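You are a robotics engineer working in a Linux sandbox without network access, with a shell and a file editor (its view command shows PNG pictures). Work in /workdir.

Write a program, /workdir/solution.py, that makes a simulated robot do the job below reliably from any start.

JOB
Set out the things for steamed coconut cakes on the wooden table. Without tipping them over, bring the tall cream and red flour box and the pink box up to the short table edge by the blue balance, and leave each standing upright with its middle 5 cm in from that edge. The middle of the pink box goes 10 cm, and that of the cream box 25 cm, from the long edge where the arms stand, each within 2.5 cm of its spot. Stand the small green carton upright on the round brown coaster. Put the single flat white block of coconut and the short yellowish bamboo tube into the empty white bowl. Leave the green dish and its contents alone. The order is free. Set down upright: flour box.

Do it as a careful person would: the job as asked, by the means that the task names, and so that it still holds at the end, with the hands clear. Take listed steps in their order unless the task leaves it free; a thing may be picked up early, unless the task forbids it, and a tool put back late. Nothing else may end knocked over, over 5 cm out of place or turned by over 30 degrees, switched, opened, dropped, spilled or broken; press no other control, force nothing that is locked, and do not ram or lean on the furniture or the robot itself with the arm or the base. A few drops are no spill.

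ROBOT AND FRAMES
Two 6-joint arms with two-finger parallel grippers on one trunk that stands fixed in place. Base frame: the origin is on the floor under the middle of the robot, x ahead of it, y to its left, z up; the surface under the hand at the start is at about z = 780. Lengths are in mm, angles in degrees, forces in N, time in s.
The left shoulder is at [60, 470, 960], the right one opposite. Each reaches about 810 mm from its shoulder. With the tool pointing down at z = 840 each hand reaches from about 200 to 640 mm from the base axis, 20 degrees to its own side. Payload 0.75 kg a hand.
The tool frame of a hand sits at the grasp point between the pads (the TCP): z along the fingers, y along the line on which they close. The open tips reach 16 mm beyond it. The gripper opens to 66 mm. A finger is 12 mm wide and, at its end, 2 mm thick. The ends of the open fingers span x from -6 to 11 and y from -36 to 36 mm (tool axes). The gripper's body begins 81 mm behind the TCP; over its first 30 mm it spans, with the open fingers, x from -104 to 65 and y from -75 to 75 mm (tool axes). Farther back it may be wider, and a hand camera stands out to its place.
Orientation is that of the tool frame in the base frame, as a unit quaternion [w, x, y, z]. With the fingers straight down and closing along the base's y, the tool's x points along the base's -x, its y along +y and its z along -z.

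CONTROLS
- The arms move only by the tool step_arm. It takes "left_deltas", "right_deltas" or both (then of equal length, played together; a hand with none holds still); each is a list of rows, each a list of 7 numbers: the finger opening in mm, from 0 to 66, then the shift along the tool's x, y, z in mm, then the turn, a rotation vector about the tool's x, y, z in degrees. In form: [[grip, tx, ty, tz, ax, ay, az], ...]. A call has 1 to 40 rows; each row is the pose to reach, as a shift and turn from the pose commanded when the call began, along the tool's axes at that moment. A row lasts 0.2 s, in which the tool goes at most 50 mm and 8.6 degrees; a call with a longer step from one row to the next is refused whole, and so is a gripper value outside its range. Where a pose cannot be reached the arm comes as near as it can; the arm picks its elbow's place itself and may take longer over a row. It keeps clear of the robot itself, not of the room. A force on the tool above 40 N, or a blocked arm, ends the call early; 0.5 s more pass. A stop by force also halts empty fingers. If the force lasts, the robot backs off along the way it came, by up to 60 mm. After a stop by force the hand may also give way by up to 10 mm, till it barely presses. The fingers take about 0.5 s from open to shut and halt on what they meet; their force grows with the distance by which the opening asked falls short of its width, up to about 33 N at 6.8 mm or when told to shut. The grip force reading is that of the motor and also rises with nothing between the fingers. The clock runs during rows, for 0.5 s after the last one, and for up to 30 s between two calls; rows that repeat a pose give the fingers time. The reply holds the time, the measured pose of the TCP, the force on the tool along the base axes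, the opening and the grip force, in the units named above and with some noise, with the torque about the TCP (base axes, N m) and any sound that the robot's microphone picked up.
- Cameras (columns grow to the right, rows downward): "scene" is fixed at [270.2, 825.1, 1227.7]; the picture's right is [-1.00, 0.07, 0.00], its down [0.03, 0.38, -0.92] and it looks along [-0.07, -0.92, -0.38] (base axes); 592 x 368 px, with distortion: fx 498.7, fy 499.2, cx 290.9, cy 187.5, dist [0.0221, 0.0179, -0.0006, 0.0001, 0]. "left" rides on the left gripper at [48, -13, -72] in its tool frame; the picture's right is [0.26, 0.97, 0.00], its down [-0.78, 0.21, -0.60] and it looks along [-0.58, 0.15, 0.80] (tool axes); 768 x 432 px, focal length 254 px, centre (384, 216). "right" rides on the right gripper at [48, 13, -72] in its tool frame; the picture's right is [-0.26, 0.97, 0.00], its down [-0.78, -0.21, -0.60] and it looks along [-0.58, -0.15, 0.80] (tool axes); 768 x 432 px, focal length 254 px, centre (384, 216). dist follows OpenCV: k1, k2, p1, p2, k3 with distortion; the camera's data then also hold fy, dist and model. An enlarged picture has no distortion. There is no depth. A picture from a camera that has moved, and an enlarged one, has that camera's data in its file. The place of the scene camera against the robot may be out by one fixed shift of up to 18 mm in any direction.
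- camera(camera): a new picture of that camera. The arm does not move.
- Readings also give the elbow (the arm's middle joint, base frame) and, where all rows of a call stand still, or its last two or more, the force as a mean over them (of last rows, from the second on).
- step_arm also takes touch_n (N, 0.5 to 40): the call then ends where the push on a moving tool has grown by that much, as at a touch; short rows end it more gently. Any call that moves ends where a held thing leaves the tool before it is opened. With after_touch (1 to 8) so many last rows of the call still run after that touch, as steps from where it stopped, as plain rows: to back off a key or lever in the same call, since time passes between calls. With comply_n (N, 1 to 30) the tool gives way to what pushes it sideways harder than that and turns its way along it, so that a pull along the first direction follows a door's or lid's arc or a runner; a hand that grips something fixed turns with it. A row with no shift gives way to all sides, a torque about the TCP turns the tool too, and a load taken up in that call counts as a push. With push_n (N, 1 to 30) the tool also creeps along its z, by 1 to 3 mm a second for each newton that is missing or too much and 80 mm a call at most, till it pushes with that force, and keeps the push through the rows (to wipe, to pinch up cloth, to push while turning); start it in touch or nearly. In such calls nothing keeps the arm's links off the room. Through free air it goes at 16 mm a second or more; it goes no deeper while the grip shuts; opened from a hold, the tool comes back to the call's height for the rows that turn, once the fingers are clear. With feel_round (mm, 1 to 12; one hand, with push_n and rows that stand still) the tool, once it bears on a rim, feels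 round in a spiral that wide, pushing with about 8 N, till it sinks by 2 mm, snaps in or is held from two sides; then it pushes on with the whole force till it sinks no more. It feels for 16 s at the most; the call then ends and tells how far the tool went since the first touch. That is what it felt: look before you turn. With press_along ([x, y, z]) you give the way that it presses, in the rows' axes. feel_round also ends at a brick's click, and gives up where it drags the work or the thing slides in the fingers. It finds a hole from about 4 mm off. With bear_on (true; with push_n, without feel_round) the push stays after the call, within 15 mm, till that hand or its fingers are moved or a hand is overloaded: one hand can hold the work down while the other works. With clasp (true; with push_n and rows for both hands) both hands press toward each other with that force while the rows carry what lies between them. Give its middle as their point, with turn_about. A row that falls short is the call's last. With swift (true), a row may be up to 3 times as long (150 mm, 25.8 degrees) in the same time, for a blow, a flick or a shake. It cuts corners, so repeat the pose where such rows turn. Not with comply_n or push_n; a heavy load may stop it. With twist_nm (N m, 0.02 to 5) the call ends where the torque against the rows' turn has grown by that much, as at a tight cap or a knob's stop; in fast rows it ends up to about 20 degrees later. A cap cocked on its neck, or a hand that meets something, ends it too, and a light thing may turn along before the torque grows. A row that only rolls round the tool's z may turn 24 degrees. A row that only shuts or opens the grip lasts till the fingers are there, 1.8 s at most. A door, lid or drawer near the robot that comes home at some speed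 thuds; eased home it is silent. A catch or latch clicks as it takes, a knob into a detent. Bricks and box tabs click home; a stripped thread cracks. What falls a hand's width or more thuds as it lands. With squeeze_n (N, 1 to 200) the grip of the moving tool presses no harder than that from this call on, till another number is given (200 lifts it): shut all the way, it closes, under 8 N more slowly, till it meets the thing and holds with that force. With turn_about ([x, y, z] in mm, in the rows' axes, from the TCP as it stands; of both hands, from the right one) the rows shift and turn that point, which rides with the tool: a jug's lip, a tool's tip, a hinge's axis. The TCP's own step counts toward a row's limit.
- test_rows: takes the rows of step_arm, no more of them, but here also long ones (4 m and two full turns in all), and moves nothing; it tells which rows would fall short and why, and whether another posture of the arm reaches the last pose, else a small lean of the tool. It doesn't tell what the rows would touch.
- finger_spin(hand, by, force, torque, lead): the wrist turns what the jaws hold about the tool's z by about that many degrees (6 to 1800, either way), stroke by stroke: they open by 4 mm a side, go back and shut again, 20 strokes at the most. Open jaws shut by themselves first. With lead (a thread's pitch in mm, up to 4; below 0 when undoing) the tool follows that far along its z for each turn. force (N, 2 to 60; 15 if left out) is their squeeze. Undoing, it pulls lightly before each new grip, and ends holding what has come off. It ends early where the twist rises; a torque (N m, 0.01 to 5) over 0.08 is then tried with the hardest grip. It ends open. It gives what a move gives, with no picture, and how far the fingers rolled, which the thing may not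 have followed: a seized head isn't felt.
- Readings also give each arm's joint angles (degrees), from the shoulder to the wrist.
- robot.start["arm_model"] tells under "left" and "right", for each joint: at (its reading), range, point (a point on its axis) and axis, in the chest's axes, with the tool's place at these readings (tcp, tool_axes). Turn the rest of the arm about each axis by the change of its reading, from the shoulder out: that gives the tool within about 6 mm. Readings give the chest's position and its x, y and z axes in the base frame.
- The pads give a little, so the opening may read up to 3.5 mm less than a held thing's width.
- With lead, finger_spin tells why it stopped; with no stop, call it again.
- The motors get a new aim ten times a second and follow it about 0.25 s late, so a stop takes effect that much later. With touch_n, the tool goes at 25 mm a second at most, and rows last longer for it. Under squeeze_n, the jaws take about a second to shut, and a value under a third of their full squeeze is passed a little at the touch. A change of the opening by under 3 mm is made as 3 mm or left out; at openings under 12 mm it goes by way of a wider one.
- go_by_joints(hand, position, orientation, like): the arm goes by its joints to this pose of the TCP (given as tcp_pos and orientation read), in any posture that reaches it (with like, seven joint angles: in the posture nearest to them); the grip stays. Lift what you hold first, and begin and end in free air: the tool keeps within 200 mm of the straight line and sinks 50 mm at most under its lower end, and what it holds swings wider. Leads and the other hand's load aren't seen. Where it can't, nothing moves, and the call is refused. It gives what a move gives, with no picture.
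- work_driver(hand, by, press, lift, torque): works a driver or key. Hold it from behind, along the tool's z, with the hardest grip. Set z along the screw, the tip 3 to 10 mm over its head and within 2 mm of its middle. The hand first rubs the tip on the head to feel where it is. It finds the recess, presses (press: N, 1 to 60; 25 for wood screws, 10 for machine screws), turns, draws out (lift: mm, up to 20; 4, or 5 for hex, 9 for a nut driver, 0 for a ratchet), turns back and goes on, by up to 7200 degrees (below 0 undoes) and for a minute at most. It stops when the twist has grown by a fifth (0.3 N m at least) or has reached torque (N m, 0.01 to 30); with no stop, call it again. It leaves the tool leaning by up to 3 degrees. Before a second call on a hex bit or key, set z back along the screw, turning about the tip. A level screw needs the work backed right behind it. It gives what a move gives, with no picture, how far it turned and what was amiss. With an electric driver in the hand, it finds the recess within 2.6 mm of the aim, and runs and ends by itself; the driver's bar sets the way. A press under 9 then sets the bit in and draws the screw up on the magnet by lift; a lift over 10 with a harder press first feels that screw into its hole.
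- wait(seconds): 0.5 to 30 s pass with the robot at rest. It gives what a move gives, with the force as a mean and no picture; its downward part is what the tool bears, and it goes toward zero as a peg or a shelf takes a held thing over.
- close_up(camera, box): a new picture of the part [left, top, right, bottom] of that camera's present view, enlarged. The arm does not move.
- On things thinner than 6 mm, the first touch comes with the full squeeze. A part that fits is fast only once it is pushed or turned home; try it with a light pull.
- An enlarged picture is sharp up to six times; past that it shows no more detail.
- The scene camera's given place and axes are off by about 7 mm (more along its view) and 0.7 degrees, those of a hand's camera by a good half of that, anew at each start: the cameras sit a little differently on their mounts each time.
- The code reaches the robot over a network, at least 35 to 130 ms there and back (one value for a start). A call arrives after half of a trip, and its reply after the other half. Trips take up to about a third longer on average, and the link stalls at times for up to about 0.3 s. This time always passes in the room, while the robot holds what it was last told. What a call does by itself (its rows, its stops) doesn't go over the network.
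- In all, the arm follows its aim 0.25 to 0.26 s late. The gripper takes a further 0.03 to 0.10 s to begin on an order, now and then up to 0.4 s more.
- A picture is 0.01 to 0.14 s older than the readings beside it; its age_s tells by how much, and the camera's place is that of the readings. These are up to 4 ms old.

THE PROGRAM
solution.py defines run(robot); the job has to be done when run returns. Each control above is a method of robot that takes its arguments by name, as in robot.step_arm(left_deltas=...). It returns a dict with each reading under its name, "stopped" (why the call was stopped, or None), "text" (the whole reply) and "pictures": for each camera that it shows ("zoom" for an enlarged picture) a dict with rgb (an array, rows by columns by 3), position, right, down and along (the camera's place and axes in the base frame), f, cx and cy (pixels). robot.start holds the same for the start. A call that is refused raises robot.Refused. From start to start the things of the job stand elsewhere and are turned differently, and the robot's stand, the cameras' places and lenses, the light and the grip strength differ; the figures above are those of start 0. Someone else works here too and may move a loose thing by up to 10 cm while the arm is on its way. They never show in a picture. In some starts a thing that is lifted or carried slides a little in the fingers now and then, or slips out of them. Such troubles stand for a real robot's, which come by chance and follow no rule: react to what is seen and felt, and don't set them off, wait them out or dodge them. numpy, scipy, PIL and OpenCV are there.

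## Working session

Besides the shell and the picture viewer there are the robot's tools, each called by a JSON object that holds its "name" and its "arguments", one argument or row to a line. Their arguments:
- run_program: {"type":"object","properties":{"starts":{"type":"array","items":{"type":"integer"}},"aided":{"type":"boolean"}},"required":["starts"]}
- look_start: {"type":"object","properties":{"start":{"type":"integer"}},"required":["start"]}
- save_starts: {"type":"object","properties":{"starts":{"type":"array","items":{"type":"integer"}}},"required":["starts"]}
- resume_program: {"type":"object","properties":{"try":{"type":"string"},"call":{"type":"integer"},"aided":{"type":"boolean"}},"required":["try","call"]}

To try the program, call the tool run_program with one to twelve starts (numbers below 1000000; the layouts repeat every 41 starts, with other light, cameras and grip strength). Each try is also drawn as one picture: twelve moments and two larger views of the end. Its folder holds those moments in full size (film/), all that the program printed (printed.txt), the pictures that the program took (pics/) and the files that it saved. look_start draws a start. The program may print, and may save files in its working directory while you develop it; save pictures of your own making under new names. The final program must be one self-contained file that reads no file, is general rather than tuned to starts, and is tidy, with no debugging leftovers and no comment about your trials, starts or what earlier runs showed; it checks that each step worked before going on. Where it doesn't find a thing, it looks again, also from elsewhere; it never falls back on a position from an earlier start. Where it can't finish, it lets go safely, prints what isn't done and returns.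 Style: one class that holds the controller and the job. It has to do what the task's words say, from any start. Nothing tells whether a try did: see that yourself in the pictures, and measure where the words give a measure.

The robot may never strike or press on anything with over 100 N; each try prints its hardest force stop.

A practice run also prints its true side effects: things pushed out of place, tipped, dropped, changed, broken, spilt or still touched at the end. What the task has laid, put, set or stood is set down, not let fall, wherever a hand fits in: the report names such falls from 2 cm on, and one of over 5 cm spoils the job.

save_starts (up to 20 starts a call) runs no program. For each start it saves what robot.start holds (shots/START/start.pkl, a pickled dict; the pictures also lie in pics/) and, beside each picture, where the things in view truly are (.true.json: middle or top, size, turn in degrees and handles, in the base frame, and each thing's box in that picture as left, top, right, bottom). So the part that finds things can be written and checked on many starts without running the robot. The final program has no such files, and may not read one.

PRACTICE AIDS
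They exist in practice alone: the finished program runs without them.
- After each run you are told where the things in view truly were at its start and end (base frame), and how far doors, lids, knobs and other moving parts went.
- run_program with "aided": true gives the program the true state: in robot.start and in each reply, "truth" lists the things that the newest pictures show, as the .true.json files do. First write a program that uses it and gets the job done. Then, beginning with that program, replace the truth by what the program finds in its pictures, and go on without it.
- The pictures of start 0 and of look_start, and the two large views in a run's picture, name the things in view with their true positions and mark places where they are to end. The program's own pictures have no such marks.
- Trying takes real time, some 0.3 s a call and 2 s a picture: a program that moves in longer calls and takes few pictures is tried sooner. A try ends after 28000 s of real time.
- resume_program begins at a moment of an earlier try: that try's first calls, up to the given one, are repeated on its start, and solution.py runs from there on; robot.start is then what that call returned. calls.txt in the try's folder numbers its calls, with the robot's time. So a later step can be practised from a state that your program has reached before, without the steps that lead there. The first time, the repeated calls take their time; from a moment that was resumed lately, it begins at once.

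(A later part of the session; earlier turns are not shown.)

```bash
cd /workdir && cat src/b_shapes.py
```

```text
def cuboid(length, width, height, middle=(0, 0, 0)):
    return grid(*[(-0.5, 0.5)] * 3) * [length, width, height] + middle


def lathe(profile, sides=32):
    """Corners of a round body from (radius, height) pairs."""
    angle = np.arange(sides) * 2 * np.pi / sides
    return np.vstack([np.c_[r * np.cos(angle), r * np.sin(angle), np.full(sides, z)] for r, z in profile])


def shape(parts, step, keep=None):
    """Bounding planes, edge samples and inner points of one or more convex parts."""
    planes, samples = [], []
    for corners in parts:
        hull = ConvexHull(corners)
        planes.append(np.unique(hull.equations.round(5) + 0.0, axis=0).astype(np.float32))
        for face, (triangle, neighbours) in enumerate(zip(hull.simplices, hull.neighbors)):
            for k, other in enumerate(neighbours):
                one, two = hull.equations[[face, other], :3]
                if other > face and one @ two < 0.99999:
                    start, end = corners[np.delete(triangle, k)]
                    count = max(1, round(norm(end - start) / step))
                    samples += [(start + (end - start) * (i + 0.5) / count, (end - start) / count, one, two)
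                                for i in range(count)]
    samples = np.array([s for s in samples if keep is None or keep(*s[0])], np.float32)
    point, stretch, one, two = samples.transpose(1, 0, 2)
    return Record(planes=planes, point=point, stretch=stretch, one=one, two=two, sharp=(one * two).sum(1) < 0.7)


def block(size, colour, share):
    """A kind of thing has a telling colour, which fills at least a certain share of its picture."""
    return Record(size=np.array(size, float), round=False, colour=colour, share=share, room=[((0, 0, 0), size)],
                  coarse=shape([cuboid(*size)], size[0] / 4), fine=shape([cuboid(*size)], size[0] / 16))


def vessel(profile, colour, share, sides=32, heap=0):
    width, height = 2 * max(r for r, _ in profile), 2 * profile[-1][1]
    return Record(size=np.array([width, width, height], float), round=True, colour=colour, share=share,
                  room=[((0, 0, heap / 2), (width, height + heap))],
                  coarse=shape([lathe(profile, 16 + sides // 4)], 25), fine=shape([lathe(profile, sides)], 8))


def fixture(parts, keep, colour, room):
    return Record(size=np.zeros(3), round=True, colour=colour, share=0.5, room=room,
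                  coarse=shape(parts, 25, keep), fine=shape(parts, 10, keep))


# In the order in which they are sought. The room that a thing takes is a list of middles and sizes:
# of a box (three numbers) or of a drum (two). The table's origin is its corner by the balance,
# and the room that it takes is the balance's; the steamer's origin is the foot of its axis.
KINDS = {
    'pink box': block((100, 40, 130), 'pink', 0.35),
    'flour box': block((120, 55, 180), 'red', 0.12),
    'carton': block((55, 35, 110), 'green', 0.35),
    'bowl': vessel([(33, -35), (68, 0), (80, 35)], 'white', 0.7),
    'dish': vessel([(70, -15), (85, 15)], 'green', 0.35),
    'tray': vessel([(95, -15), (110, 15)], 'white', 0.3, heap=12),
    'steamer': fixture([cuboid(196, 253, 2, (0, 0, 1)), lathe([(129, 143), (129, 400)], 48)],
                       lambda x, y, z: 1.9 < z < 2.1 and x < 0 or 140 < z < 300, None,
                       [((0, 0, 300), (262, 320)), ((0, 0, 350), (70, 370, 50)), ((0, 0, 75), (120, 194, 150))]),
    'table': fixture([cuboid(850, 1500, 20, (425, 750, -10))], lambda x, y, z: z > -0.1 and x < 800 and y < 900,
                     'wood', [((520, -250, 0), (640, 410, 260))]),
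    'tube': vessel([(20, -35), (20, 35)], 'yellow', 0.4, 24),
    'coconut': block((60, 40, 16), 'white', 0.7),
    'coaster': vessel([(42, -3), (42, 3)], 'wood', 0.8),
}
FIXED = ('table', 'steamer')
POSTURES = [np.eye(3), turned([0, 90, 0]), turned([0, 0, 90]) @ turned([90, 0, 0])]   # standing, and lying on either side
BOWL_FLOOR = 15.0                                      # how high a flat thing lies in it
BOWL_WALL = np.array([(54, -10), (64, 0), (77, 32)])   # radius and height along its upper part
ROBOT_ROOM = (0, 0, 634), (352, 1300, 400)

# One finger, from the plane of its tip outward, in tool axes.
FINGER_TIP = np.array([[7.9, 0, 17], [-1.1, 0, 17], [7.9, 0.7, 17], [-1.1, 0.7, 17], [16.5, 3.4, -24.5],
                       [16.7, 17.5, -24.5], [-16.6, 4, -24.5], [-16.6, 17.5, -24.5]])
FINGER_ROOT = np.array([[x, y, z] for x, z in ((19, -35.5), (24, -42.5), (25, -48.5), (23, -53.5), (20, -57.5),
                                               (20, -69.5), (-22, -69.5), (-26, -49.5), (-17, -24.5), (16, -24.5))
                        for y in (4, 25 if z < -30 else 18)])
FINGERS = {side: Record(tip=shape([FINGER_TIP * [1, side, 1]], 2, lambda x, y, z: z > -22),
                        whole=shape([FINGER_TIP * [1, side, 1], FINGER_ROOT * [1, side, 1]], 100))
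           for side in (-1, 1)}

# Balls (x, y, z, radius) that fill a finger and the rest of the hand.
FINGER_BALLS = np.array([(3.5, 1, 13, 4.5), (2.5, 3, 3, 7), (-3, 6, -10, 8), (5, 6, -10, 8), (-8, 10, -25, 10),
                         (8, 10, -25, 10), (-11, 13, -47, 15), (11, 13, -47, 15)])
HAND_BALLS = np.array([(0, y, -80, 22) for y in (-56, -28, 0, 28, 56)] + [(48, y, -76, 13) for y in (-13, 13)]
                      + [(42, 0, -100, 26), (-45, 0, -100, 28), (-80, 0, -98, 30), (0, 0, -115, 42),
                         (0, 0, -158, 42), (0, 0, -200, 44)])


def half_height(name, axes):
    size = KINDS[name].size
    if KINDS[name].round:
        return (size[0] * norm(axes[2, :2]) + size[2] * abs(axes[2, 2])) / 2
    return abs(axes[2]) @ size / 2


def looks_round(name, axes):
    """Whether a thing is the same from above, however it is turned."""
    return KINDS[name].round and abs(axes[2, 2]) > 0.9


def box_distance(points, middle, size):
    """Signed distance to a box or, where the size has two numbers, to a drum."""
    x, y, z = np.moveaxis(points - np.float32(middle), -1, 0)
    beyond = [abs(a) - length / 2 for a, length in zip((x, y, z) if len(size) == 3 else (np.hypot(x, y), z), size)]
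    return np.sqrt(sum(np.maximum(b, 0) ** 2 for b in beyond)) + np.minimum(np.max(beyond, 0), 0)


def bowl_distance(points):
    flat = np.stack([norm(points[..., :2]), points[..., 2]], -1)[..., None, :] - BOWL_WALL[:-1]
    wall = np.diff(BOWL_WALL, axis=0)
    return norm(flat - ((flat * wall).sum(-1) / (wall ** 2).sum(1)).clip(0, 1)[..., None] * wall).min(-1) - 3.5


def skin(size, step=28):
    """Points on the edges of a box."""
    points = grid(*[np.linspace(-0.5, 0.5, int(np.ceil(length / step)) + 1) for length in size])
    return points[(abs(points) == 0.5).sum(1) > 1] * size


# ---------------------------------------------------------------- pictures

CELL = 4            # pixels to a cell of the depth maps
WAYS = 8            # bins of edge direction
FAR = 1e4           # depth where nothing is in the way


def prepared(picture):
    """A picture in the forms that the fits use, with the distance to the next edge of each direction."""
    rgb = picture['rgb'].astype(np.float32)
    lab = cv2.cvtColor(cv2.GaussianBlur(rgb / 255, (0, 0), 0.8), cv2.COLOR_RGB2Lab)
    dx, dy = cv2.Sobel(lab, -1, 1, 0, scale=1 / 8), cv2.Sobel(lab, -1, 0, 1, scale=1 / 8)
    xx, xy, yy = (cv2.GaussianBlur((a * b).sum(2), (0, 0), 0.8) for a, b in ((dx, dx), (dx, dy), (dy, dy)))
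    way = np.arctan2(2 * xy, xx - yy) / 2
    strength = np.sqrt(np.hypot(xx - yy, 2 * xy)) * 100
    edges = cv2.Canny(*((strength * f(way)).astype(np.int16) for f in (np.cos, np.sin)), 150, 220, L2gradient=True)
    gaps = [cv2.distanceTransform(1 - ((edges > 0) & (abs(wrapped(way - k * np.pi / WAYS, np.pi)) < 0.36))
                                  .astype(np.uint8), cv2.DIST_L2, 3) for k in range(WAYS)]
    logs = np.log(cv2.GaussianBlur(rgb, (0, 0), 1) + 8)
    height, width = way.shape
    middle = np.array([picture['cx'], picture['cy']]) - 0.5
    cells = (grid(np.arange(height // CELL), np.arange(width // CELL))[:, ::-1] + 0.5) * CELL - 0.5
    rays = np.c_[(cells - middle) / picture['f'], np.ones(len(cells))].astype(np.float32)
    return Record(lab=lab, gaps=np.array(gaps), tint=logs[..., ::2] - logs[..., 1:2], f=picture['f'], middle=middle,
                  limit=np.array([width, height]) - 1, rays=rays.reshape(height // CELL, width // CELL, 3),
                  eye=np.array(picture['position']), axes=np.array([picture[k] for k in ('right', 'down', 'along')]).T)


def colours(view, wood):
    """Colour masks, judged against the table's wood so that the camera's cast drops out."""
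    red, blue = np.moveaxis(view.tint - wood, -1, 0)
    pink = (red > -0.05) & (blue > 0.33)
    return {'wood': (abs(red) < 0.16) & (abs(blue + red) < 0.2), 'pink': pink, 'red': (red > 0.18) & ~pink,
            'green': red < -0.55, 'white': (red < -0.12) & (red > -0.5) & (blue > 0.17),
            'yellow': (red < 0.06) & (red > -0.4) & (blue + 1.2 * red < -0.11)}


def pixels(view, seen):
    """Pixels of points that are given in the camera's axes."""
    return seen[..., :2] / np.maximum(seen[..., 2:], 1) * view.f + view.middle


def indices(view, spots):
    column, row = np.moveaxis(np.rint(spots.clip(0, view.limit)).astype(int), -1, 0)
    return row, column


def depth_map(view, body, place, axes):
    eye = ((view.eye - place) @ axes).astype(np.float32)
    rays = view.rays @ (view.axes.T @ axes).astype(np.float32)
    depth = np.full(rays.shape[:2], FAR, np.float32)
    for planes in body.planes:
        slope = np.tensordot(planes[:, :3], rays, (1, 2))
        reach = -(planes[:, :3] @ eye + planes[:, 3])[:, None, None] / np.where(slope == 0, 1e-9, slope)
        enter, leave = np.where(slope < 0, reach, 0).max(0), np.where(slope >= 0, reach, np.inf).min(0)
        depth = np.minimum(depth, np.where(enter < leave, enter, FAR))
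    return cv2.erode(depth, np.ones((3, 3)))


def outline(view, body, places, axes, cover=None):
    """The edge samples of a body as a view shows them, for each of several places."""
    rays = body.point - ((view.eye - places) @ axes).astype(np.float32)[..., None, :]
    to_view = (axes.T @ view.axes).astype(np.float32)
    one, two = ((rays * normal).sum(-1) < 0 for normal in (body.one, body.two))
    outward = np.cross(body.stretch, rays)
    outward *= np.sign((outward * (body.one + body.two)).sum(-1, keepdims=True))
    seen, normal = rays @ to_view, (outward @ to_view)[..., :2]
    depth, spots, span = np.maximum(seen[..., 2], 1), pixels(view, seen), norm(normal) + 1e-6
    weight = ((one != two) + 0.4 * (one & two & body.sharp)) * span / norm(rays)
    shown = (depth > 15) & (spots > 3).all(-1) & (spots < view.limit - 3).all(-1)
    if cover is not None:
        row, column = indices(view, spots)
        shown &= cover[row // CELL, column // CELL] > depth - 6
    return Record(seen=seen, spots=spots, normal=normal / span[..., None], scale=view.f / depth,
                  rim=one != two, weight=weight * shown, total=weight.sum(-1))


def edge_hits(view, line, tolerance):
    """How well each sample of an outline meets a picture edge of its own direction."""
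    way = np.rint(np.arctan2(line.normal[..., 1], line.normal[..., 0]) * WAYS / np.pi).astype(int) % WAYS
    return np.exp(-0.5 * (view.gaps[(way, *indices(view, line.spots))] / tolerance) ** 2)


def likeness(view, kind, body, places, axes, cover, slack, tinted=True):
    """For each place: the share of the thing's outline in sight, and how well edges and colour agree with it."""
    line = outline(view, body, places, axes, cover)
    shown = line.weight.sum(-1) + 1e-6
    agreement = (line.weight * edge_hits(view, line, 1.2 + slack * line.scale)).sum(-1) / shown
    if tinted and kind.colour:
        mask, weight = view.colours[kind.colour], line.weight * line.rim
        shift = line.normal * (2 + (4 + slack) * line.scale[..., None])
        inner, outer = ((weight * mask[indices(view, line.spots + way * shift)]).sum(-1) / (weight.sum(-1) + 1e-6)
                        for way in (-1, 1))
        agreement *= 0.3 + 0.7 * np.minimum(1, inner / kind.share)
        if kind.colour != 'wood':
            agreement *= 1 - 0.6 * np.maximum(0, outer - 0.3)
    return shown / (line.total + 1e-6), agreement


def colour_votes(view, kind, feet, axes, cover):
    """For each place on the table: how much of the thing's colour is where it would be, and how little round it."""
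    *spans, height = abs(axes) @ kind.size if abs(axes[2, 2]) < 0.9 else kind.size
    inner = grid(*[(-0.3, 0, 0.3)] * 2, (0.1, 0.35, 0.65, 0.9)) * [min(spans), min(spans), height]
    seen = (feet[:, None] + np.r_[inner, lathe([(max(spans) / 2 + 18, height / 2)], 12)] - view.eye) @ view.axes
    spots = pixels(view, seen)
    row, column = indices(view, spots)
    hits = view.colours[kind.colour][row, column] & (cover[row // CELL, column // CELL] > seen[..., 2] - 20)
    hits &= ((spots > 0) & (spots < view.limit)).all(-1)
    return np.minimum(hits[:, :len(inner)].mean(1), kind.share + 0.2) - 0.4 * hits[:, len(inner):].mean(1)


def edge_offsets(view, spots, normals, spread):
    """Distance along each normal to the likeliest edge, and how distinct that edge is."""
    steps = np.arange(-int(3 * spread.max()) - 3, int(3 * spread.max()) + 4)
    across = spots[:, None] + normals[:, None] * steps[:, None]
    profile = sum(cv2.remap(view.lab, (across + side * normals[:, None, ::-1] * [1, -1]).astype(np.float32), None,
                            cv2.INTER_LINEAR, borderMode=cv2.BORDER_REPLICATE) for side in (-1.5, 0, 1.5)) / 3
    slope = norm(profile[:, 2:] - profile[:, :-2]) / 2
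    before, here, after = slope[:, :-2], slope[:, 1:-1], slope[:, 2:]
    distinct = ((here >= before) & (here > after)) * here ** 2 / (here ** 2 + 16)
    best = np.arange(len(spots)), (distinct * np.exp(-0.5 * (steps[2:-2] / (1.5 * spread[:, None])) ** 2)).argmax(1)
    fraction = 0.5 * (before - after)[best] / np.minimum((before - 2 * here + after)[best], -1e-6)
    return steps[2:-2][best[1]] + fraction.clip(-1, 1), distinct[best]


def edge_terms(view, line, blur):
    """For the samples in sight: places, gradients and edge offsets (all in mm), tolerances and weights."""
    shown = line.weight > 0
    seen, normal, scale, weight = line.seen[shown], line.normal[shown], line.scale[shown], line.weight[shown]
    spread = np.minimum(0.6 + blur * scale, 14)
    offset, distinct = edge_offsets(view, line.spots[shown], normal, spread)
    gradient = np.c_[normal, -(normal * seen[:, :2]).sum(1) / seen[:, 2]] @ view.axes.T
    weight = weight * min(1 / 12, 20 / weight.sum()) * distinct
    return view.eye + seen @ view.axes.T, gradient, offset / scale, spread / scale, weight


def robust_step(slopes, offsets, tolerances, weights, information, pull):
    """One Gauss-Newton step with a prior, in which outliers lose their weight."""
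    step = np.zeros(len(pull))
    for _ in range(4):
        weight = weights / (1 + ((offsets - slopes @ step) / (1.2 * tolerances)) ** 2) ** 2 / tolerances ** 2
        total = slopes.T @ (slopes * weight[:, None]) + information
        step = np.linalg.solve(total, slopes.T @ (weight * offsets) + information @ pull)
    return step, total


def camera_mount(view, opening):
    """The true place and axes of a hand camera in tool axes, from the outlines of its fingers."""
    def tips(shift=0):
        for side, finger in FINGERS.items():
            line = outline(view, finger.tip, np.array([0, side * opening / 2, 0]) - shift, np.eye(3))
            line.weight *= line.rim
            yield line

    eye, axes = view.eye, view.axes
    shifts = grid(np.arange(-11, 12), np.arange(-11, 12), np.arange(-14, 15, 2)) @ axes.T
    score = np.concatenate([sum((line.weight * edge_hits(view, line, 2.0)).sum(-1) / line.total for line in tips(part))
                            for part in np.array_split(shifts, 16)])
    error = np.r_[shifts[score.argmax()], 0, 0, 0]
    for blur in (0.6, 0.6, 0.3, 0.2, 0.2, 0.2):
        view.eye, view.axes = eye + error[:3], turned(error[3:]) @ axes
        terms = [edge_terms(view, line, blur) for line in tips()]
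        points, gradient, offsets, tolerances, weights = map(np.concatenate, zip(*terms))
        slopes = -np.c_[gradient, np.radians(np.cross(points - view.eye, gradient))]
        information = np.diag(np.repeat([5.0, 0.4], 3) ** -2)
        error += robust_step(slopes, offsets, tolerances, 2 * weights, information, -error)[0]
    return eye + error[:3], turned(error[3:]) @ axes


def straight_lines(view):
    """Normals of the planes through the camera and the straight edges of the room, with weights."""
    grey = (view.lab[..., 0] * 2.55).clip(0, 255).astype(np.uint8)
    ends = cv2.createLineSegmentDetector().detect(grey)[0].reshape(-1, 2, 2)
    length = norm(ends[:, 0] - ends[:, 1])
    row, column = indices(view, ends.mean(1))
    keep = (length > 14) & (view.own[row // CELL, column // CELL] == FAR)
    rays = np.dstack([(ends[keep] - view.middle) / view.f, np.ones((keep.sum(), 2))])
    normals = np.cross(rays[:, 0], rays[:, 1])
    return normals / norm(normals)[:, None], np.minimum(length[keep], 100) / 100
```

```bash
cd /workdir && cat src/c_see.py
```

```text
# ---------------------------------------------------------------- the job

# Standard deviations for the filter.
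ARM_DOUBT = np.array([0.8, 0.7, 0.7, 3, 3, 3, 7, 5, 4, 1, 1, 1])  # joint offsets, shift of the foot, turn of the tool
TIP_DOUBT = 4.0                                                   # what these add up to at the fingertips
VIEW_DOUBT = np.array([1.2, 1.2, 1.2, 0.3, 0.3, 0.3])             # what they leave open in one picture
RESTING = np.array([6, 6, 0.3, 0.2, 0.2, 6])                      # a thing just found on a level support

FRICTION = np.array([0.15, 0.25, 0.38, 0.1, 0.22, 0.1])           # how far each joint trails its command
SHOULDER_FRICTION, SHOULDER_SAG = 0.0019, 0.0035                  # and the shoulder, for each mm of reach
SURVEY = {'left': [(350, 80, 1100, -35, 15), (250, 70, 1110, -15, -2), (300, 270, 1130, -15, 22),
                   (230, 340, 1120, 0, -3)],
          'right': [(340, -130, 1110, 15, 20), (250, -130, 1120, 15, -2), (340, -320, 1140, 15, 20),
                    (230, -360, 1130, 5, -6)]}
CARRY = 24.0                                                      # things travel this far above the table
PINCHES = (36, 0), (22, 0), (30, 8)                               # how far below the top and short of the middle
BOX_SPOTS = {'pink box': (100, 50), 'flour box': (250, 50)}       # from the table's corner
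BASES = {'pink box': 'table', 'flour box': 'table', 'carton': 'coaster', 'coconut': 'bowl', 'tube': 'bowl'}
SQUEEZE = {'pink box': 14, 'flour box': 16, 'carton': 14, 'coconut': 11, 'tube': 11}   # in N; card buckles under more


class CakeTable:
    """Controller and job. A step that fails raises RuntimeError, and the job plans anew from what it sees."""

    def __init__(self, robot):
        self.robot = robot
        self.random = np.random.default_rng(0)
        self.things = {}
        self.slots = {name: slice(24 + 6 * i, 30 + 6 * i) for i, name in enumerate(KINDS)}
        self.state = np.zeros(24 + 6 * len(KINDS))
        self.prior = self.state.copy()
        self.covariance = np.diag(np.r_[ARM_DOUBT, ARM_DOUBT, np.tile(RESTING, len(KINDS))] ** 2)
        self.false_alarms = dict.fromkeys(KINDS, 0)
        self.placings = dict.fromkeys(BASES, 0)
        self.arms = [self.new_arm('left', 0), self.new_arm('right', 12)]

    def new_arm(self, name, slot):
        start = self.robot.start
        model = start['arm_model'][name]
        points = np.array(model['point'] + [model['tcp']]) + start['chest position']
        arm = Record(name=name, slot=slice(slot, slot + 12), shoulder=points[1], drift=np.zeros(6), held=None,
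                     links=norm(np.diff(points[1::2], axis=0)), residual=np.zeros(6), grip=OPEN, wood=None, way_out=0,
                     home=np.array(SURVEY[name][-1], float))
        self.read(arm, start)
        arm.command, arm.bias = arm.joints, -self.lag(arm, arm.joints)
        place, axes = forward(arm, arm.joints)
        view = prepared(start['pictures'][name])
        view.eye, view.axes = (view.eye - place) @ axes, axes.T @ view.axes
        arm.mount = camera_mount(view, arm.opening)
        slopes = self.tool_slopes(arm, arm.joints)[:3] / TIP_DOUBT
        self.covariance[arm.slot, arm.slot] = np.linalg.inv(np.diag(ARM_DOUBT ** -2) + slopes.T @ slopes)
        return arm

    def read(self, arm, reply):
        w, x, y, z = reply[arm.name + '_orientation']
        axes = Rotation.from_quat([x, y, z, w]).as_matrix()
        arm.joints = inverse(arm, np.array(reply[arm.name + '_tcp_pos']), axes)[0]
        arm.opening = reply[arm.name + '_gripper_width']

    # ------------------------------------------------------------ estimates

    def tool(self, arm, joints, residual=np.zeros(6), change=0):
        """Where the tool truly is at these joint readings."""
        error = self.state[arm.slot] + change
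        place, axes = forward(arm, joints + error[..., :6])
        return place + error[..., 6:9] + residual[:3], turned(residual[3:]) @ axes @ turned(error[..., 9:])

    def tool_slopes(self, arm, joints):
        """How the tool shifts and turns with each of the arm's errors."""
        places, axes = self.tool(arm, joints, change=np.r_[np.zeros((1, 12)), np.eye(12) / 100])
        return np.c_[places[1:] - places[0], turn_of(axes[1:] @ axes[0].T)].T * 100

    def joints_for(self, arm, poses):
        """The joint readings at which the tool truly has these poses, with the places of elbow and wrist."""
        error, (place, axes) = self.state[arm.slot], frames(poses)
        joints, elbow, wrist = inverse(arm, place - error[6:9] - arm.residual[:3],
                                       turned(-arm.residual[3:]) @ axes @ turned(-error[9:]))
        return joints - error[:6], elbow, wrist

    def pose(self, arm):
        pose = pose_of(*self.tool(arm, arm.joints, arm.residual))
        pose[3] = arm.joints[0] + wrapped(pose[3] - arm.joints[0])
        return pose

    def where(self, name):
        """The middle and the axes of a thing."""
        for arm in self.arms:
            if arm.held and arm.held.name == name:
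                place, axes = self.tool(arm, arm.joints, arm.residual)
                return place + axes @ arm.held.place, axes @ arm.held.axes
        thing, change = self.things[name], self.state[self.slots[name]]
        return thing.place + change[:3], turned(change[3:]) @ thing.axes

    def enter(self, name, place, axes):
        """Start the estimate of a thing afresh."""
        slot = self.slots[name]
        self.things[name] = Record(place=np.array(place, float), axes=axes, lost=False, fell=False,
                                   in_bowl=self.over_base(name, place, 'bowl', 65))
        self.state[slot] = self.prior[slot] = self.covariance[slot] = self.covariance[:, slot] = 0
        self.covariance[slot, slot] = np.diag(RESTING ** 2)

    def known(self, name):
        return name in self.things and not self.things[name].lost

    def settled(self):
        """The things that stand free at a known place."""
        held = [arm.held.name for arm in self.arms if arm.held]
        return [name for name, thing in self.things.items() if not (thing.lost or thing.in_bowl or name in held)]

    def over_base(self, name, places, base, radius):
        """Whether the thing belongs on or in this base and would be over it at these places."""
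        return BASES.get(name) == base and base in self.things and norm((places - self.where(base)[0])[..., :2]) < radius

    def support(self, name, places):
        """The height of what a thing would stand on at these places."""
        floor = BOWL_FLOOR + sum(KINDS['coconut'].size[2] for other, thing in self.things.items()
                                 if thing.in_bowl and other != name)
        return (TABLE_Z + KINDS['coaster'].size[2] * self.over_base(name, places, 'coaster', 42)
                + floor * self.over_base(name, places, 'bowl', 45))

    # ------------------------------------------------------------ seeing

    def aim(self, view):
        """Put a view's camera where the present estimate has it."""
        view.tool, axes = self.tool(view.arm, view.joints, view.error)
        view.eye, view.axes = view.tool + axes @ view.arm.mount[0], axes @ view.arm.mount[1]
        return axes

    def snap(self, arm):
        """A new picture, with the parts of it that the fingers hide."""
        self.read(arm, self.robot.wait(seconds=0.5))
        view = prepared(self.robot.camera(camera=arm.name)['pictures'][arm.name])
        view.arm, view.joints, view.error, view.lines, view.depths = arm, arm.joints, np.zeros(6), None, {}
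        axes = self.aim(view)
        view.own = np.min([depth_map(view, finger.whole, view.tool + axes[:, 1] * side * arm.opening / 2, axes)
                           for side, finger in FINGERS.items()], 0)
        if arm.wood is not None:
            view.colours = colours(view, arm.wood)
        arm.view = view
        return view

    def cover(self, view, name):
        """The depth map of all that may hide this thing."""
        maps = [view.own]
        for other, thing in self.things.items():
            if other not in (name, 'table') and not thing.lost:
                place, axes = self.where(other)
                if other not in view.depths or norm(view.depths[other][0] - place + view.eye) > 2:
                    view.depths[other] = place - view.eye, depth_map(view, KINDS[other].coarse, place, axes)
                maps.append(view.depths[other][1])
        return np.min(maps, 0)

    def adjust(self, views, blurs, final=False):
        """Fit arms and things to the edges in the views. A final fit becomes the prior of later ones."""
        count = len(self.state)
        total = information = np.diag(np.r_[np.ones(count), np.tile(VIEW_DOUBT, len(views))] ** -2)
        information[:count, :count] = np.linalg.inv(self.covariance)
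        for blur in blurs:
            terms = [(np.zeros((1, len(information))), [0], [1], [0])]
            for i, view in enumerate(views):
                self.aim(view)
                moves = np.zeros((6, len(information)))
                moves[:, view.arm.slot] = self.tool_slopes(view.arm, view.joints)
                moves[:, count + 6 * i:count + 6 * i + 6] = np.eye(6)
                if view.lines:
                    normals = view.lines[0] @ view.axes.T
                    nearest = np.eye(3)[abs(normals).argmin(1)]
                    terms.append((np.cross(normals, nearest) @ moves[3:], -np.degrees((normals * nearest).sum(1)),
                                  np.full(len(normals), 0.35 + 0.1 * blur), view.lines[1] / 4))
                for name in self.settled():
                    place, axes = self.where(name)
                    line = outline(view, KINDS[name].fine, place, axes, self.cover(view, name))
                    if line.weight.any():
                        points, gradient, *rest = edge_terms(view, line, blur)
                        slopes = -np.c_[gradient, np.radians(np.cross(points - view.tool, gradient))] @ moves
                        slopes[:, self.slots[name]] = np.c_[gradient, np.radians(np.cross(points - place, gradient))]
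                        terms.append((slopes, *rest))
            pull = np.r_[self.prior - self.state, -np.ravel([view.error for view in views])]
            step, total = robust_step(*map(np.concatenate, zip(*terms)), information, pull)
            self.state += step[:count]
            for view, change in zip(views, step[count:].reshape(-1, 6)):
                view.error += change
                self.aim(view)
        if final:
            self.prior, self.covariance = self.state.copy(), np.linalg.inv(total)[:count, :count]

    def agreement(self, views, name, place, axes, tinted=True):
        """How much of a thing at this place the views would show in all, and how well they agree with it."""
        shown, fit = np.array([likeness(view, KINDS[name], KINDS[name].fine, place, axes, self.cover(view, name),
                                        1.2, tinted) for view in views]).T
        return shown.sum(), shown @ fit / shown.sum()

    def region(self, name):
        """A grid of the places where a thing may be."""
        low, high = {'table': ((100, -650), (400, -150)), 'steamer': ((550, -450), (950, 250))}.get(
            name, ((180, -520), (780, 600)))
        if name in self.things:
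            low, high = self.where(name)[0][:2] + [[-130], [135]]
        return grid(np.arange(low[0], high[0], 10), np.arange(low[1], high[1], 10), [TABLE_Z])

    def search(self, views, name, axes, nearby=False):
        """The score, place and axes with which a thing in this posture agrees best with the views."""
        kind, places, half = KINDS[name], self.region(name), half_height(name, axes)
        covers, spins = [self.cover(view, name) for view in views], not looks_round(name, axes)

        def scores(places, yaw, slack):
            places[:, 2] = self.support(name, places) + half
            return sum(shown * (fit - 0.3) for shown, fit in (
                likeness(view, kind, kind.coarse, places, turned(UP * yaw) @ axes, cover, slack)
                for view, cover in zip(views, covers)))

        def refined(place, yaw, step):
            near = place + grid(*[np.arange(-3, 4) * step] * 2, [0])
            yaws = yaw + np.arange(-2, 3) * 1.5 * step if spins else [0]
            score = np.array([scores(near, yaw, 0.4 + 0.6 * step) for yaw in yaws])
            turn, spot = np.unravel_index(score.argmax(), score.shape)
            return score.max(), near[spot], yaws[turn]

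        if nearby:
            found = [refined(self.where(name)[0], 0, 2)]
        else:
            if kind.colour not in (None, 'wood'):
                votes = sum(colour_votes(view, kind, places, axes, cover) for view, cover in zip(views, covers))
                places = places[np.argsort(-votes)[:300 if spins else 1500]]
            yaws = np.arange(0, 180, 15) if spins else [0]
            score, found = np.array([scores(places, yaw, 5) for yaw in yaws]), []
            for _ in range(4):
                turn, spot = np.unravel_index(score.argmax(), score.shape)
                found.append(refined(places[spot], yaws[turn], 3))
                score[:, norm(places - places[spot]) < 15] = -np.inf
        score, place, yaw = refined(*max(found, key=lambda entry: entry[0])[1:], 0.8)
        return score, place, turned(UP * yaw) @ axes

    def find(self, views, name, least=0.52):
        """Enter a thing where the views show it, if they do. One that has fallen may be lying."""
        former = self.things.get(name)
        postures = POSTURES[:3 - KINDS[name].round] if former and former.fell else [former.axes if former else POSTURES[0]]
        _, place, axes = max((self.search(views, name, axes) for axes in postures), key=lambda entry: entry[0])
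        shown, fit = self.agreement(views, name, place, axes)
        if shown > min(0.9, 0.2 + 0.25 * len(views)) and fit > least:
            self.enter(name, place, axes)
            return True
        return False

    def level(self, arm, views):
        """A first estimate of an arm's error from the square lines of the room, and its camera's tint of wood."""
        turns = grid(*[np.arange(-10, 10.5, 1.0)] * 3)
        score, axes = 0, turned(turns).astype(np.float32)
        for view in views:
            view.lines = straight_lines(view)
            normals = (view.lines[0] @ arm.mount[1].T).astype(np.float32)
            miss = abs((self.aim(view).astype(np.float32) @ axes) @ normals.T).min(1)
            score = score + np.exp(-0.5 * (miss / 0.018) ** 2) @ view.lines[1]
        self.state[arm.slot][9:] = turns[(score * np.exp(-(turns ** 2).sum(1) / 800)).argmax()]
        tints = np.vstack([view.tint[::CELL, ::CELL][view.own == FAR] for view in views])
        arm.wood = np.median(tints[(tints[:, 0] > 0.15) & (tints[:, 1] < -0.25)], 0)
        for view in views:
            view.colours = colours(view, arm.wood)

    def map_table(self, views):
        for arm in self.arms:
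            self.level(arm, [view for view in views if view.arm is arm])
        self.adjust(views, (8, 8, 5, 3, 2))
        for least in (0.52, 0.4, 0.52):
            for name in KINDS:
                if name not in self.things and self.find(views, name, least):
                    self.adjust(views, (3, 1.5))
            for name in self.settled():
                if self.agreement(views, name, *self.where(name))[1] < 0.52:
                    del self.things[name]
        self.adjust(views, (1.5, 0.8, 0.5, 0.5), final=True)

    def recheck(self, view, name, wanted):
        """Seek a thing that a view does not show well at its place: first close by, then farther off."""
        shown, fit = self.agreement([view], name, *self.where(name), tinted=False)
        if shown > 0.25 and fit < wanted:
            _, place, axes = self.search([view], name, self.where(name)[1], nearby=True)
            better = self.agreement([view], name, place, axes, tinted=False)[1]
            if better > max(0.6, fit + 0.12):
                self.enter(name, place, axes)
            if better < 0.75 and not self.find([view], name, max(0.55, better + 0.15)):
                self.things[name].lost = better < 0.45 and shown > 0.25 * (1 + self.false_alarms[name])

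    def recheck_hold(self, view):
        """Fit the held thing anew, as it may have slid or swung between the pads."""
        held, tool_axes = view.arm.held, self.aim(view)
        kind, across = KINDS[held.name], tool_axes[:, 1]
        place, axes = tool_axes @ held.place, tool_axes @ held.axes
        before = likeness(view, kind, kind.fine, view.tool + place, axes, view.own, 1.5, False)[1]
        for step, lowest in ((3, -14), (1, -3)) if before < 0.9 else ():
            shifts, options = step * grid(np.arange(-3, 4), np.arange(lowest, 3)) @ [np.cross(across, UP), UP], []
            for swing in np.arange(-8, 9) * step:
                places, turn = turned(across * swing) @ place + shifts, turned(across * swing)
                shown, fit = likeness(view, kind, kind.fine, view.tool + places, turn @ axes, view.own, step, False)
                score = shown * (fit - 0.3) - (abs(swing) + norm(shifts * [2, 2, 0.5])) / 600
                options.append((score.max(), places[score.argmax()], turn @ axes))
            _, place, axes = max(options, key=lambda option: option[0])
        if likeness(view, kind, kind.fine, view.tool + place, axes, view.own, 1.5, False)[1] > max(0.55, before + 0.1):
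            view.arm.held = self.hold(held, place @ tool_axes, tool_axes.T @ axes)

    def look(self, arm, watch=None):
        """Take a picture and bring the estimates up to date. Tells which things are not where they were."""
        view = self.snap(arm)
        standing = [name for name in self.settled() if name not in FIXED]
        before = {name: self.where(name) for name in standing}
        if arm.held:
            before[arm.held.name] = self.where(arm.held.name)
            self.recheck_hold(view)
        if watch in standing:
            slot = self.slots[watch]
            self.covariance[slot, slot] += np.diag((RESTING * [0.4, 0.4, 0, 0, 0, 0.4]) ** 2)
        self.adjust([view], (2.5, 1.5))
        for name in standing:
            self.recheck(view, name, 0.85 if name == watch else 0.6)
        self.adjust([view], (2, 1, 0.5, 0.5), final=True)
        arm.residual = view.error
        return [name for name, (place, axes) in before.items() if self.things[name].lost
                or norm(self.where(name)[0] - place) > 8
                or not looks_round(name, axes) and abs(self.where(name)[1][:, 1] @ axes[:, 1]) < 0.985]

    def viewpoint(self, arm, places, worth):
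        """The pose from which a hand sees the most of these places past its fingers, and how much that is."""
        reach = 480 if 'steamer' in self.things else 370
        poses = self.random.uniform((220, -480, 1040, -70, -10), (reach, 480, 1150, 70, 40), (500, 5))
        poses = poses[self.strain(arm, poses, OPEN)[0] < 1]
        tool, axes = frames(poses)
        seen = (places - (tool + axes @ arm.mount[0])[:, None]) @ (axes @ arm.mount[1])
        gain = (self.in_sight(arm.view, seen, arm.view.own) * np.minimum(1, 400 / norm(seen)) ** 2) @ worth
        return gain.max(), poses[gain.argmax()]

    @staticmethod
    def in_sight(view, seen, cover):
        spots = pixels(view, seen)
        row, column = indices(view, spots)
        return ((spots > 15) & (spots < view.limit - 15)).all(-1) & (cover[row // CELL, column // CELL] > seen[..., 2])

    def unseen(self, views, name, places):
        """For each place, a worth that shrinks with each view that has shown it."""
        return 0.25 ** sum((self.in_sight(view, (places - view.eye) @ view.axes, self.cover(view, name))
                            for view in views), np.zeros(len(places)))

    def look_at(self, places, worth):
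        """Take a picture from where either hand sees these places best."""
        _, pose, arm = max(((*self.viewpoint(arm, places, worth), arm) for arm in self.arms), key=lambda v: v[0])
        self.make_way(arm)
        self.move(arm, pose)
        self.look(arm)
        return arm.view

    def look_for(self, name, views=()):
        """Look from one place after another, at what has been seen least, till the thing turns up."""
        views, places = list(views), self.region(name)[::7] + UP * KINDS[name].size[2] / 2
        former = self.where(name)[0] if name in self.things else None
        for _ in range(4):
            views.append(self.look_at(places, self.unseen(views, name, places)))
            if self.find(views, name):
                self.false_alarms[name] += former is not None and norm(self.where(name)[0] - former) < 8
                return True
        return False
```

```bash
cd /workdir && cat src/d_plan.py
```

```text
    # ------------------------------------------------------------ planning

    def clearance(self, points, skip=()):
        """Distance from points to the robot's base and to all things but the table's top."""
        points = points.astype(np.float32)
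        low, high = points.reshape(-1, 3).min(0) - 60, points.reshape(-1, 3).max(0) + 60
        distance = box_distance(points, *ROBOT_ROOM)
        for name in self.things.keys() - set(skip):
            place, axes = self.where(name)
            sunk = name == 'coconut' and self.things[name].in_bowl
            if name in FIXED or not sunk and norm(place - place.clip(low, high)) < norm(KINDS[name].size) / 2:
                local = ((points - place) @ axes).astype(np.float32)
                parts = [bowl_distance(local)] if name == 'bowl' else [box_distance(local, *p) for p in KINDS[name].room]
                distance = np.min([distance] + parts, 0)
        return distance

    def strain(self, arm, poses, opening, skip=(), held=None):
        """For each pose: a cost for coming near things and joint limits, and the least margin to either."""
        joints, elbow, wrist = self.joints_for(arm, poses)
        _, lean, bend, roll, pitch, twist = joints.T
        reach = norm(wrist - arm.shoulder)
        limit = np.min([(600 - reach) / 2, (reach - 190) / 2, 79 - lean, 160 - bend, 130 - abs(roll), 125 - pitch,
                        pitch - 9, 168 - abs(twist), (poses[:, 1] * np.sign(arm.shoulder[1]) + 240) / 2], 0)
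        fingers = [(FINGER_BALLS + [0, opening / 2, 0, 0]) * [1, side, 1, 1] for side in (-1, 1)]
        balls = np.vstack(fingers + [HAND_BALLS])
        place, axes = frames(poses)
        forearm = wrist[:, None] + (elbow - wrist)[:, None] * [[0.25], [0.5], [0.75]]
        points = np.concatenate([place[:, None] + balls[:, :3] @ axes.transpose(0, 2, 1), forearm], 1)
        above = points[..., 2] - TABLE_Z + 25 * (np.arange(points.shape[1]) < 2 * len(FINGER_BALLS))
        gap = (np.minimum(self.clearance(points, skip), above) - np.r_[balls[:, 3], 40, 40, 40]).min(1)
        if held:
            points = place[:, None] + held.points @ axes.transpose(0, 2, 1)
            gap = np.minimum(gap, self.clearance(points, skip).min(1))
        margin = np.minimum(gap, limit)
        return (np.maximum(0, 28 - gap) / 9) ** 2 + (np.maximum(0, 16 - limit) / 7) ** 2 + np.maximum(0, 5 - margin) * 4, margin

    def route(self, arm, start, goal, held=None):
        """The cost and the corners of a clear way, found by evolution. A held thing stays as low as it can."""
        skip, opening = ((held.name,), held.width) if held else ((), OPEN)
        lowest = min(start[2], goal[2])

        def along(paths, count):
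            share = ((np.arange(count) + 0.5) / count)[:, None]
            return paths[:, :-1, None] + np.diff(paths, axis=1)[:, :, None] * share

        def costs(paths, count):
            poses = along(paths, count)
            cost, margin = (a.reshape(poses.shape[:-1]) for a in self.strain(arm, poses.reshape(-1, 5), opening, skip, held))
            cost = 1 + cost + (np.minimum(poses[..., 2] - lowest, 50) / 20 if held else 0)
            lengths = norm(np.diff(paths, axis=1) * [1, 1, 1, 1.5, 2]) + 5
            return (cost.mean(2) * lengths).sum(1) + 60 * np.maximum(0, needed - margin.min((1, 2))), margin.min((1, 2))

        needed = min(6, self.strain(arm, np.array([start, goal]), opening, skip, held)[1].min() - 1.5)
        straight = np.array([[start, goal]])
        cost, margin = costs(straight, 30)
        if cost[0] < 1.25 * (norm((goal - start) * [1, 1, 1, 1.5, 2]) + 5):
            return cost[0], straight[0]
        shares = np.c_[np.zeros(300), np.sort(self.random.beta(0.6, 0.6, (300, 3))), np.ones(300)]
        paths = start + shares[..., None] * (goal - start)
        paths[:100, 1:4, 2] = self.random.uniform(lowest, max(start[2], goal[2], 1000) + 130, (100, 1))
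        paths[100:200, 1:4, 2] = lowest
        kept, kept_cost = paths[:0], np.zeros(0)
        for size in 110 * 0.82 ** np.arange(14):
            noise = self.random.normal(size=(len(paths), 4, 5)) * [1, 1, 0.3, 0.25, 0.1 * (not held)]
            noise *= size * self.random.random((len(paths), 4, 1)) ** 2
            paths[:, 1:4] += noise[:, :3] + noise[:, 3:]
            paths[:, 1:4, 2] = np.maximum(paths[:, 1:4, 2], lowest)
            kept, kept_cost = np.r_[kept, paths], np.r_[kept_cost, costs(paths, 8)[0]]
            best = np.argsort(kept_cost)[:10]
            kept, kept_cost = kept[best], kept_cost[best]
            paths = np.repeat(kept, 7, 0)
        kept = np.r_[kept, [np.linspace(start, goal, 5)]]
        cost, margin = costs(kept, 30)
        best = np.argmin(cost + 1e5 * (margin < needed))
        return (cost[best] if margin[best] >= needed else np.inf), kept[best]

    @staticmethod
    def backed(poses, distance):
        """These poses, drawn back along the fingers."""
        place, axes = frames(poses)
        return np.concatenate([place - axes[..., 2] * np.asarray(distance)[..., None], poses[..., 3:]], -1)

    @staticmethod
    def grasps(name, place, axes):
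        """Poses that pinch a thing above its middle, with its width, the way in from its top, and a cost."""
        size, half = KINDS[name].size, half_height(name, axes)
        if looks_round(name, axes):
            sides = [(heading, size[0]) for heading in range(0, 360, 15)]
        else:
            sides = [(np.degrees(np.arctan2(axes[1, k], axes[0, k])) + way, size[k])
                     for k in range(3) for way in (-90, 90) if abs(axes[2, k]) < 0.3 and size[k] < 61]
        rows = []
        for (heading, width), tilt, (depth, short) in itertools.product(sides, range(-40, 56, 5), PINCHES):
            depth = min(depth, 0.6 * half) if half > 25 else 2 * half - 11.5
            point = place + turned(UP * heading) @ (-short * np.sign(tilt), 0, half - depth)
            rows.append((*point, heading, tilt, width, (depth + 17) / np.cos(np.radians(tilt)),
                         (tilt / 25) ** 2 + (max(0, width - 45) / 5) ** 2 + (36 - depth) / 10 + 0.7 * short))
        rows = np.array(rows).reshape(-1, 8)
        rows[:, :5] = CakeTable.backed(rows[:, :5], 8)
        tool, tool_axes = frames(rows[:, :5])
        balls = (tool[:, None] + HAND_BALLS[:, :3] @ tool_axes.transpose(0, 2, 1) - place) @ axes
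        rows = rows[(box_distance(balls, (0, 0, 0), size) - HAND_BALLS[:, 3]).min(1) > 6]
        return rows[:, :5], rows[:, 5], rows[:, 6], rows[:, 7]

    def pose_costs(self, arm, poses, ways_in, opening, skip, least=2):
        """Costs of coming in to these poses and lifting there. Unwinds their headings to suit the arm."""
        radial = np.degrees(np.arctan2(*(poses[:, 1::-1] - arm.shoulder[1::-1]).T))
        poses[:, 3] = radial + wrapped(poses[:, 3] - radial)
        stages = [poses, poses + [0, 0, CARRY, 0, 0], self.backed(poses, ways_in), self.backed(poses, ways_in + 40)]
        cost, margin = (a.reshape(4, -1) for a in self.strain(arm, np.vstack(stages), opening, skip))
        return np.where(margin.min(0) > least, cost.max(0) + ((poses[:, 3] - radial) / 80) ** 2, np.inf)

    def ways(self, name, start, spot, turns, skip=()):
        """For each arm the cheapest grasps of a thing that also let it be set down at the spot, turned as allowed."""
        (place, axes), found, skip = start, [], (name, *skip)
        grasps, widths, ways_in, liking = self.grasps(name, place, axes)
        points = skin(KINDS[name].size) @ axes.T
        room = np.array([self.clearance(spot + points @ turned(UP * turn).T, (*skip, 'coaster', 'bowl')).min()
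                         for turn in turns])
        turns, room = np.array(turns)[room > 5], room[room > 5]
        if not len(grasps) or not len(turns):
            return []
        for arm in self.arms:
            poses = grasps.copy()
            cost = liking + self.pose_costs(arm, poses, ways_in, OPEN, skip)
            for tilt in np.unique(poses[:, 4]):
                cost[np.argsort(np.where(poses[:, 4] == tilt, cost, -1))[(poses[:, 4] != tilt).sum() + 3:]] = np.inf
            grasp, turn = grid(np.flatnonzero(np.isfinite(cost)), np.arange(len(turns))).T
            if len(grasp):
                shifts = (turned(UP * turns[turn, None]) @ (poses[grasp, :3] - place)[..., None])[..., 0]
                puts = np.c_[spot + shifts, poses[grasp, 3] + turns[turn], poses[grasp, 4]]
                total = cost[grasp] + self.pose_costs(arm, puts, ways_in[grasp], widths.min() + 14, skip)
                total += (np.maximum(0, 25 - room[turn]) / 9) ** 2 + abs(puts[:, 3] - poses[grasp, 3]) / 100
                found += [Record(name=name, arm=arm, cost=total[i], grasp=poses[grasp[i]], put=puts[i], start=start,
                                 width=widths[grasp[i]], way_in=ways_in[grasp[i]], spot=spot)
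                          for i in np.argsort(total)[:3] if np.isfinite(total[i])]
        return sorted(found, key=lambda way: way.cost)

    @staticmethod
    def hold(grip, place, axes):
        """A held thing in tool axes. The points on it reach lower for the tube, which passes over the bowl's rim."""
        points = skin(KINDS[grip.name].size) @ axes.T
        if grip.name == 'tube':
            points = np.r_[points, points + 8 * UP]
        return Record(name=grip.name, width=grip.width, place=place, axes=axes, points=place + points)

    @staticmethod
    def in_hand(pose, place, axes):
        tool, tool_axes = frames(pose)
        return (place - tool) @ tool_axes, tool_axes.T @ axes

    @staticmethod
    def above(way, put):
        """Where the carry ends and the setting down begins."""
        return put + [0, 0, {'bowl': 74, 'coaster': CARRY - 6}.get(way.base, CARRY), 0, 0]

    def plan(self, name, spot, turns, base=None):
        """The best way to bring a thing to a spot, with a clear route, or None."""
        best = None
        for way in self.ways(name, self.where(name), spot, turns):
            if best and way.cost > best.cost - 3:
                break
            way.base = base
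            way.cost += self.route(way.arm, way.grasp + [0, 0, CARRY, 0, 0], self.above(way, way.put),
                                   self.hold(way, *self.in_hand(way.grasp, *way.start)))[0] / 200
            if way.cost < (best.cost if best else np.inf):
                best = way
        return best

    def goal(self, name, axes):
        """Where the middle of a thing belongs, by which turns it may get there, and what it is put on or into."""
        spot, turns = self.where(BASES[name])[0], np.arange(-180, 180, 15)
        if name in BOX_SPOTS:
            spot[:2] += BOX_SPOTS[name]
            turns = np.array([0, 180]) - np.degrees(np.arctan2(axes[1, 0], axes[0, 0]))
        spot[2] = self.support(name, spot) + half_height(name, axes)
        return spot, turns, BASES[name]

    def free_spots(self, name, count):
        """Random spots on the table, nearest first, where a thing is out of the way of all others and of the goals."""
        place, axes = self.where(name)
        radius = norm((abs(axes) @ KINDS[name].size)[:2]) / 2
        spots = self.where('table')[0] + self.random.uniform((radius, radius, 0), (400, 750, 0), (1500, 3))
        free = self.clearance(spots[:, None] + np.outer((3, 30, 60), UP), (name,)).min(1) > radius + 20
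        if 'bowl' in self.things:
            free &= norm((spots - self.where('bowl')[0])[:, :2]) > radius + 100
        for box in BOX_SPOTS:
            free &= box_distance(spots, self.where('table')[0] + [*BOX_SPOTS[box], 0], KINDS[box].size) > radius + 20
        spots = spots[free][:count]
        spots[:, 2] = TABLE_Z + half_height(name, axes)
        return spots[np.argsort(norm(spots - place))]

    def plan_detour(self, name, pending):
        """A way to set a thing down elsewhere first, so that it is out of the way or can be taken anew from there."""
        start, options = self.where(name), []
        for spot in self.free_spots(name, 40):
            turn = 0 if name in BOX_SPOTS else self.random.uniform(-90, 90)
            axes = turned(UP * turn) @ start[1]
            first = self.ways(name, start, spot, [turn, turn + 180])
            second = first and self.ways(name, (spot, axes), *self.goal(name, axes)[:2], skip=pending)
            if second:
                options.append((first[0].cost + second[0].cost + norm(spot - start[0]) / 100, spot, turn))
        for _, spot, turn in sorted(options, key=lambda option: option[0])[:4]:
            way = self.plan(name, spot, [turn, turn + 180])
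            if way:
                return way
        return None

    def choose(self, pending):
        """The next move: straight to a goal where that is easy, else by way of a free spot."""
        direct = []
        for name in pending:
            if name == 'tube' and 'coconut' in pending:
                continue
            way = self.plan(name, *self.goal(name, self.where(name)[1]))
            if way and way.cost < 22:
                return way
            direct += [way] if way else []
        if direct:
            return min(direct, key=lambda way: way.cost)

        def possible(name, skip):
            start = self.where(name)
            return self.ways(name, start, *self.goal(name, start[1])[:2], skip=skip)

        stuck = [name for name in pending if not possible(name, ())]
        for name in pending:
            if not possible(name, pending) or any(possible(other, (name,)) for other in stuck):
                way = self.plan_detour(name, pending)
                if way:
                    return way
        return None
```

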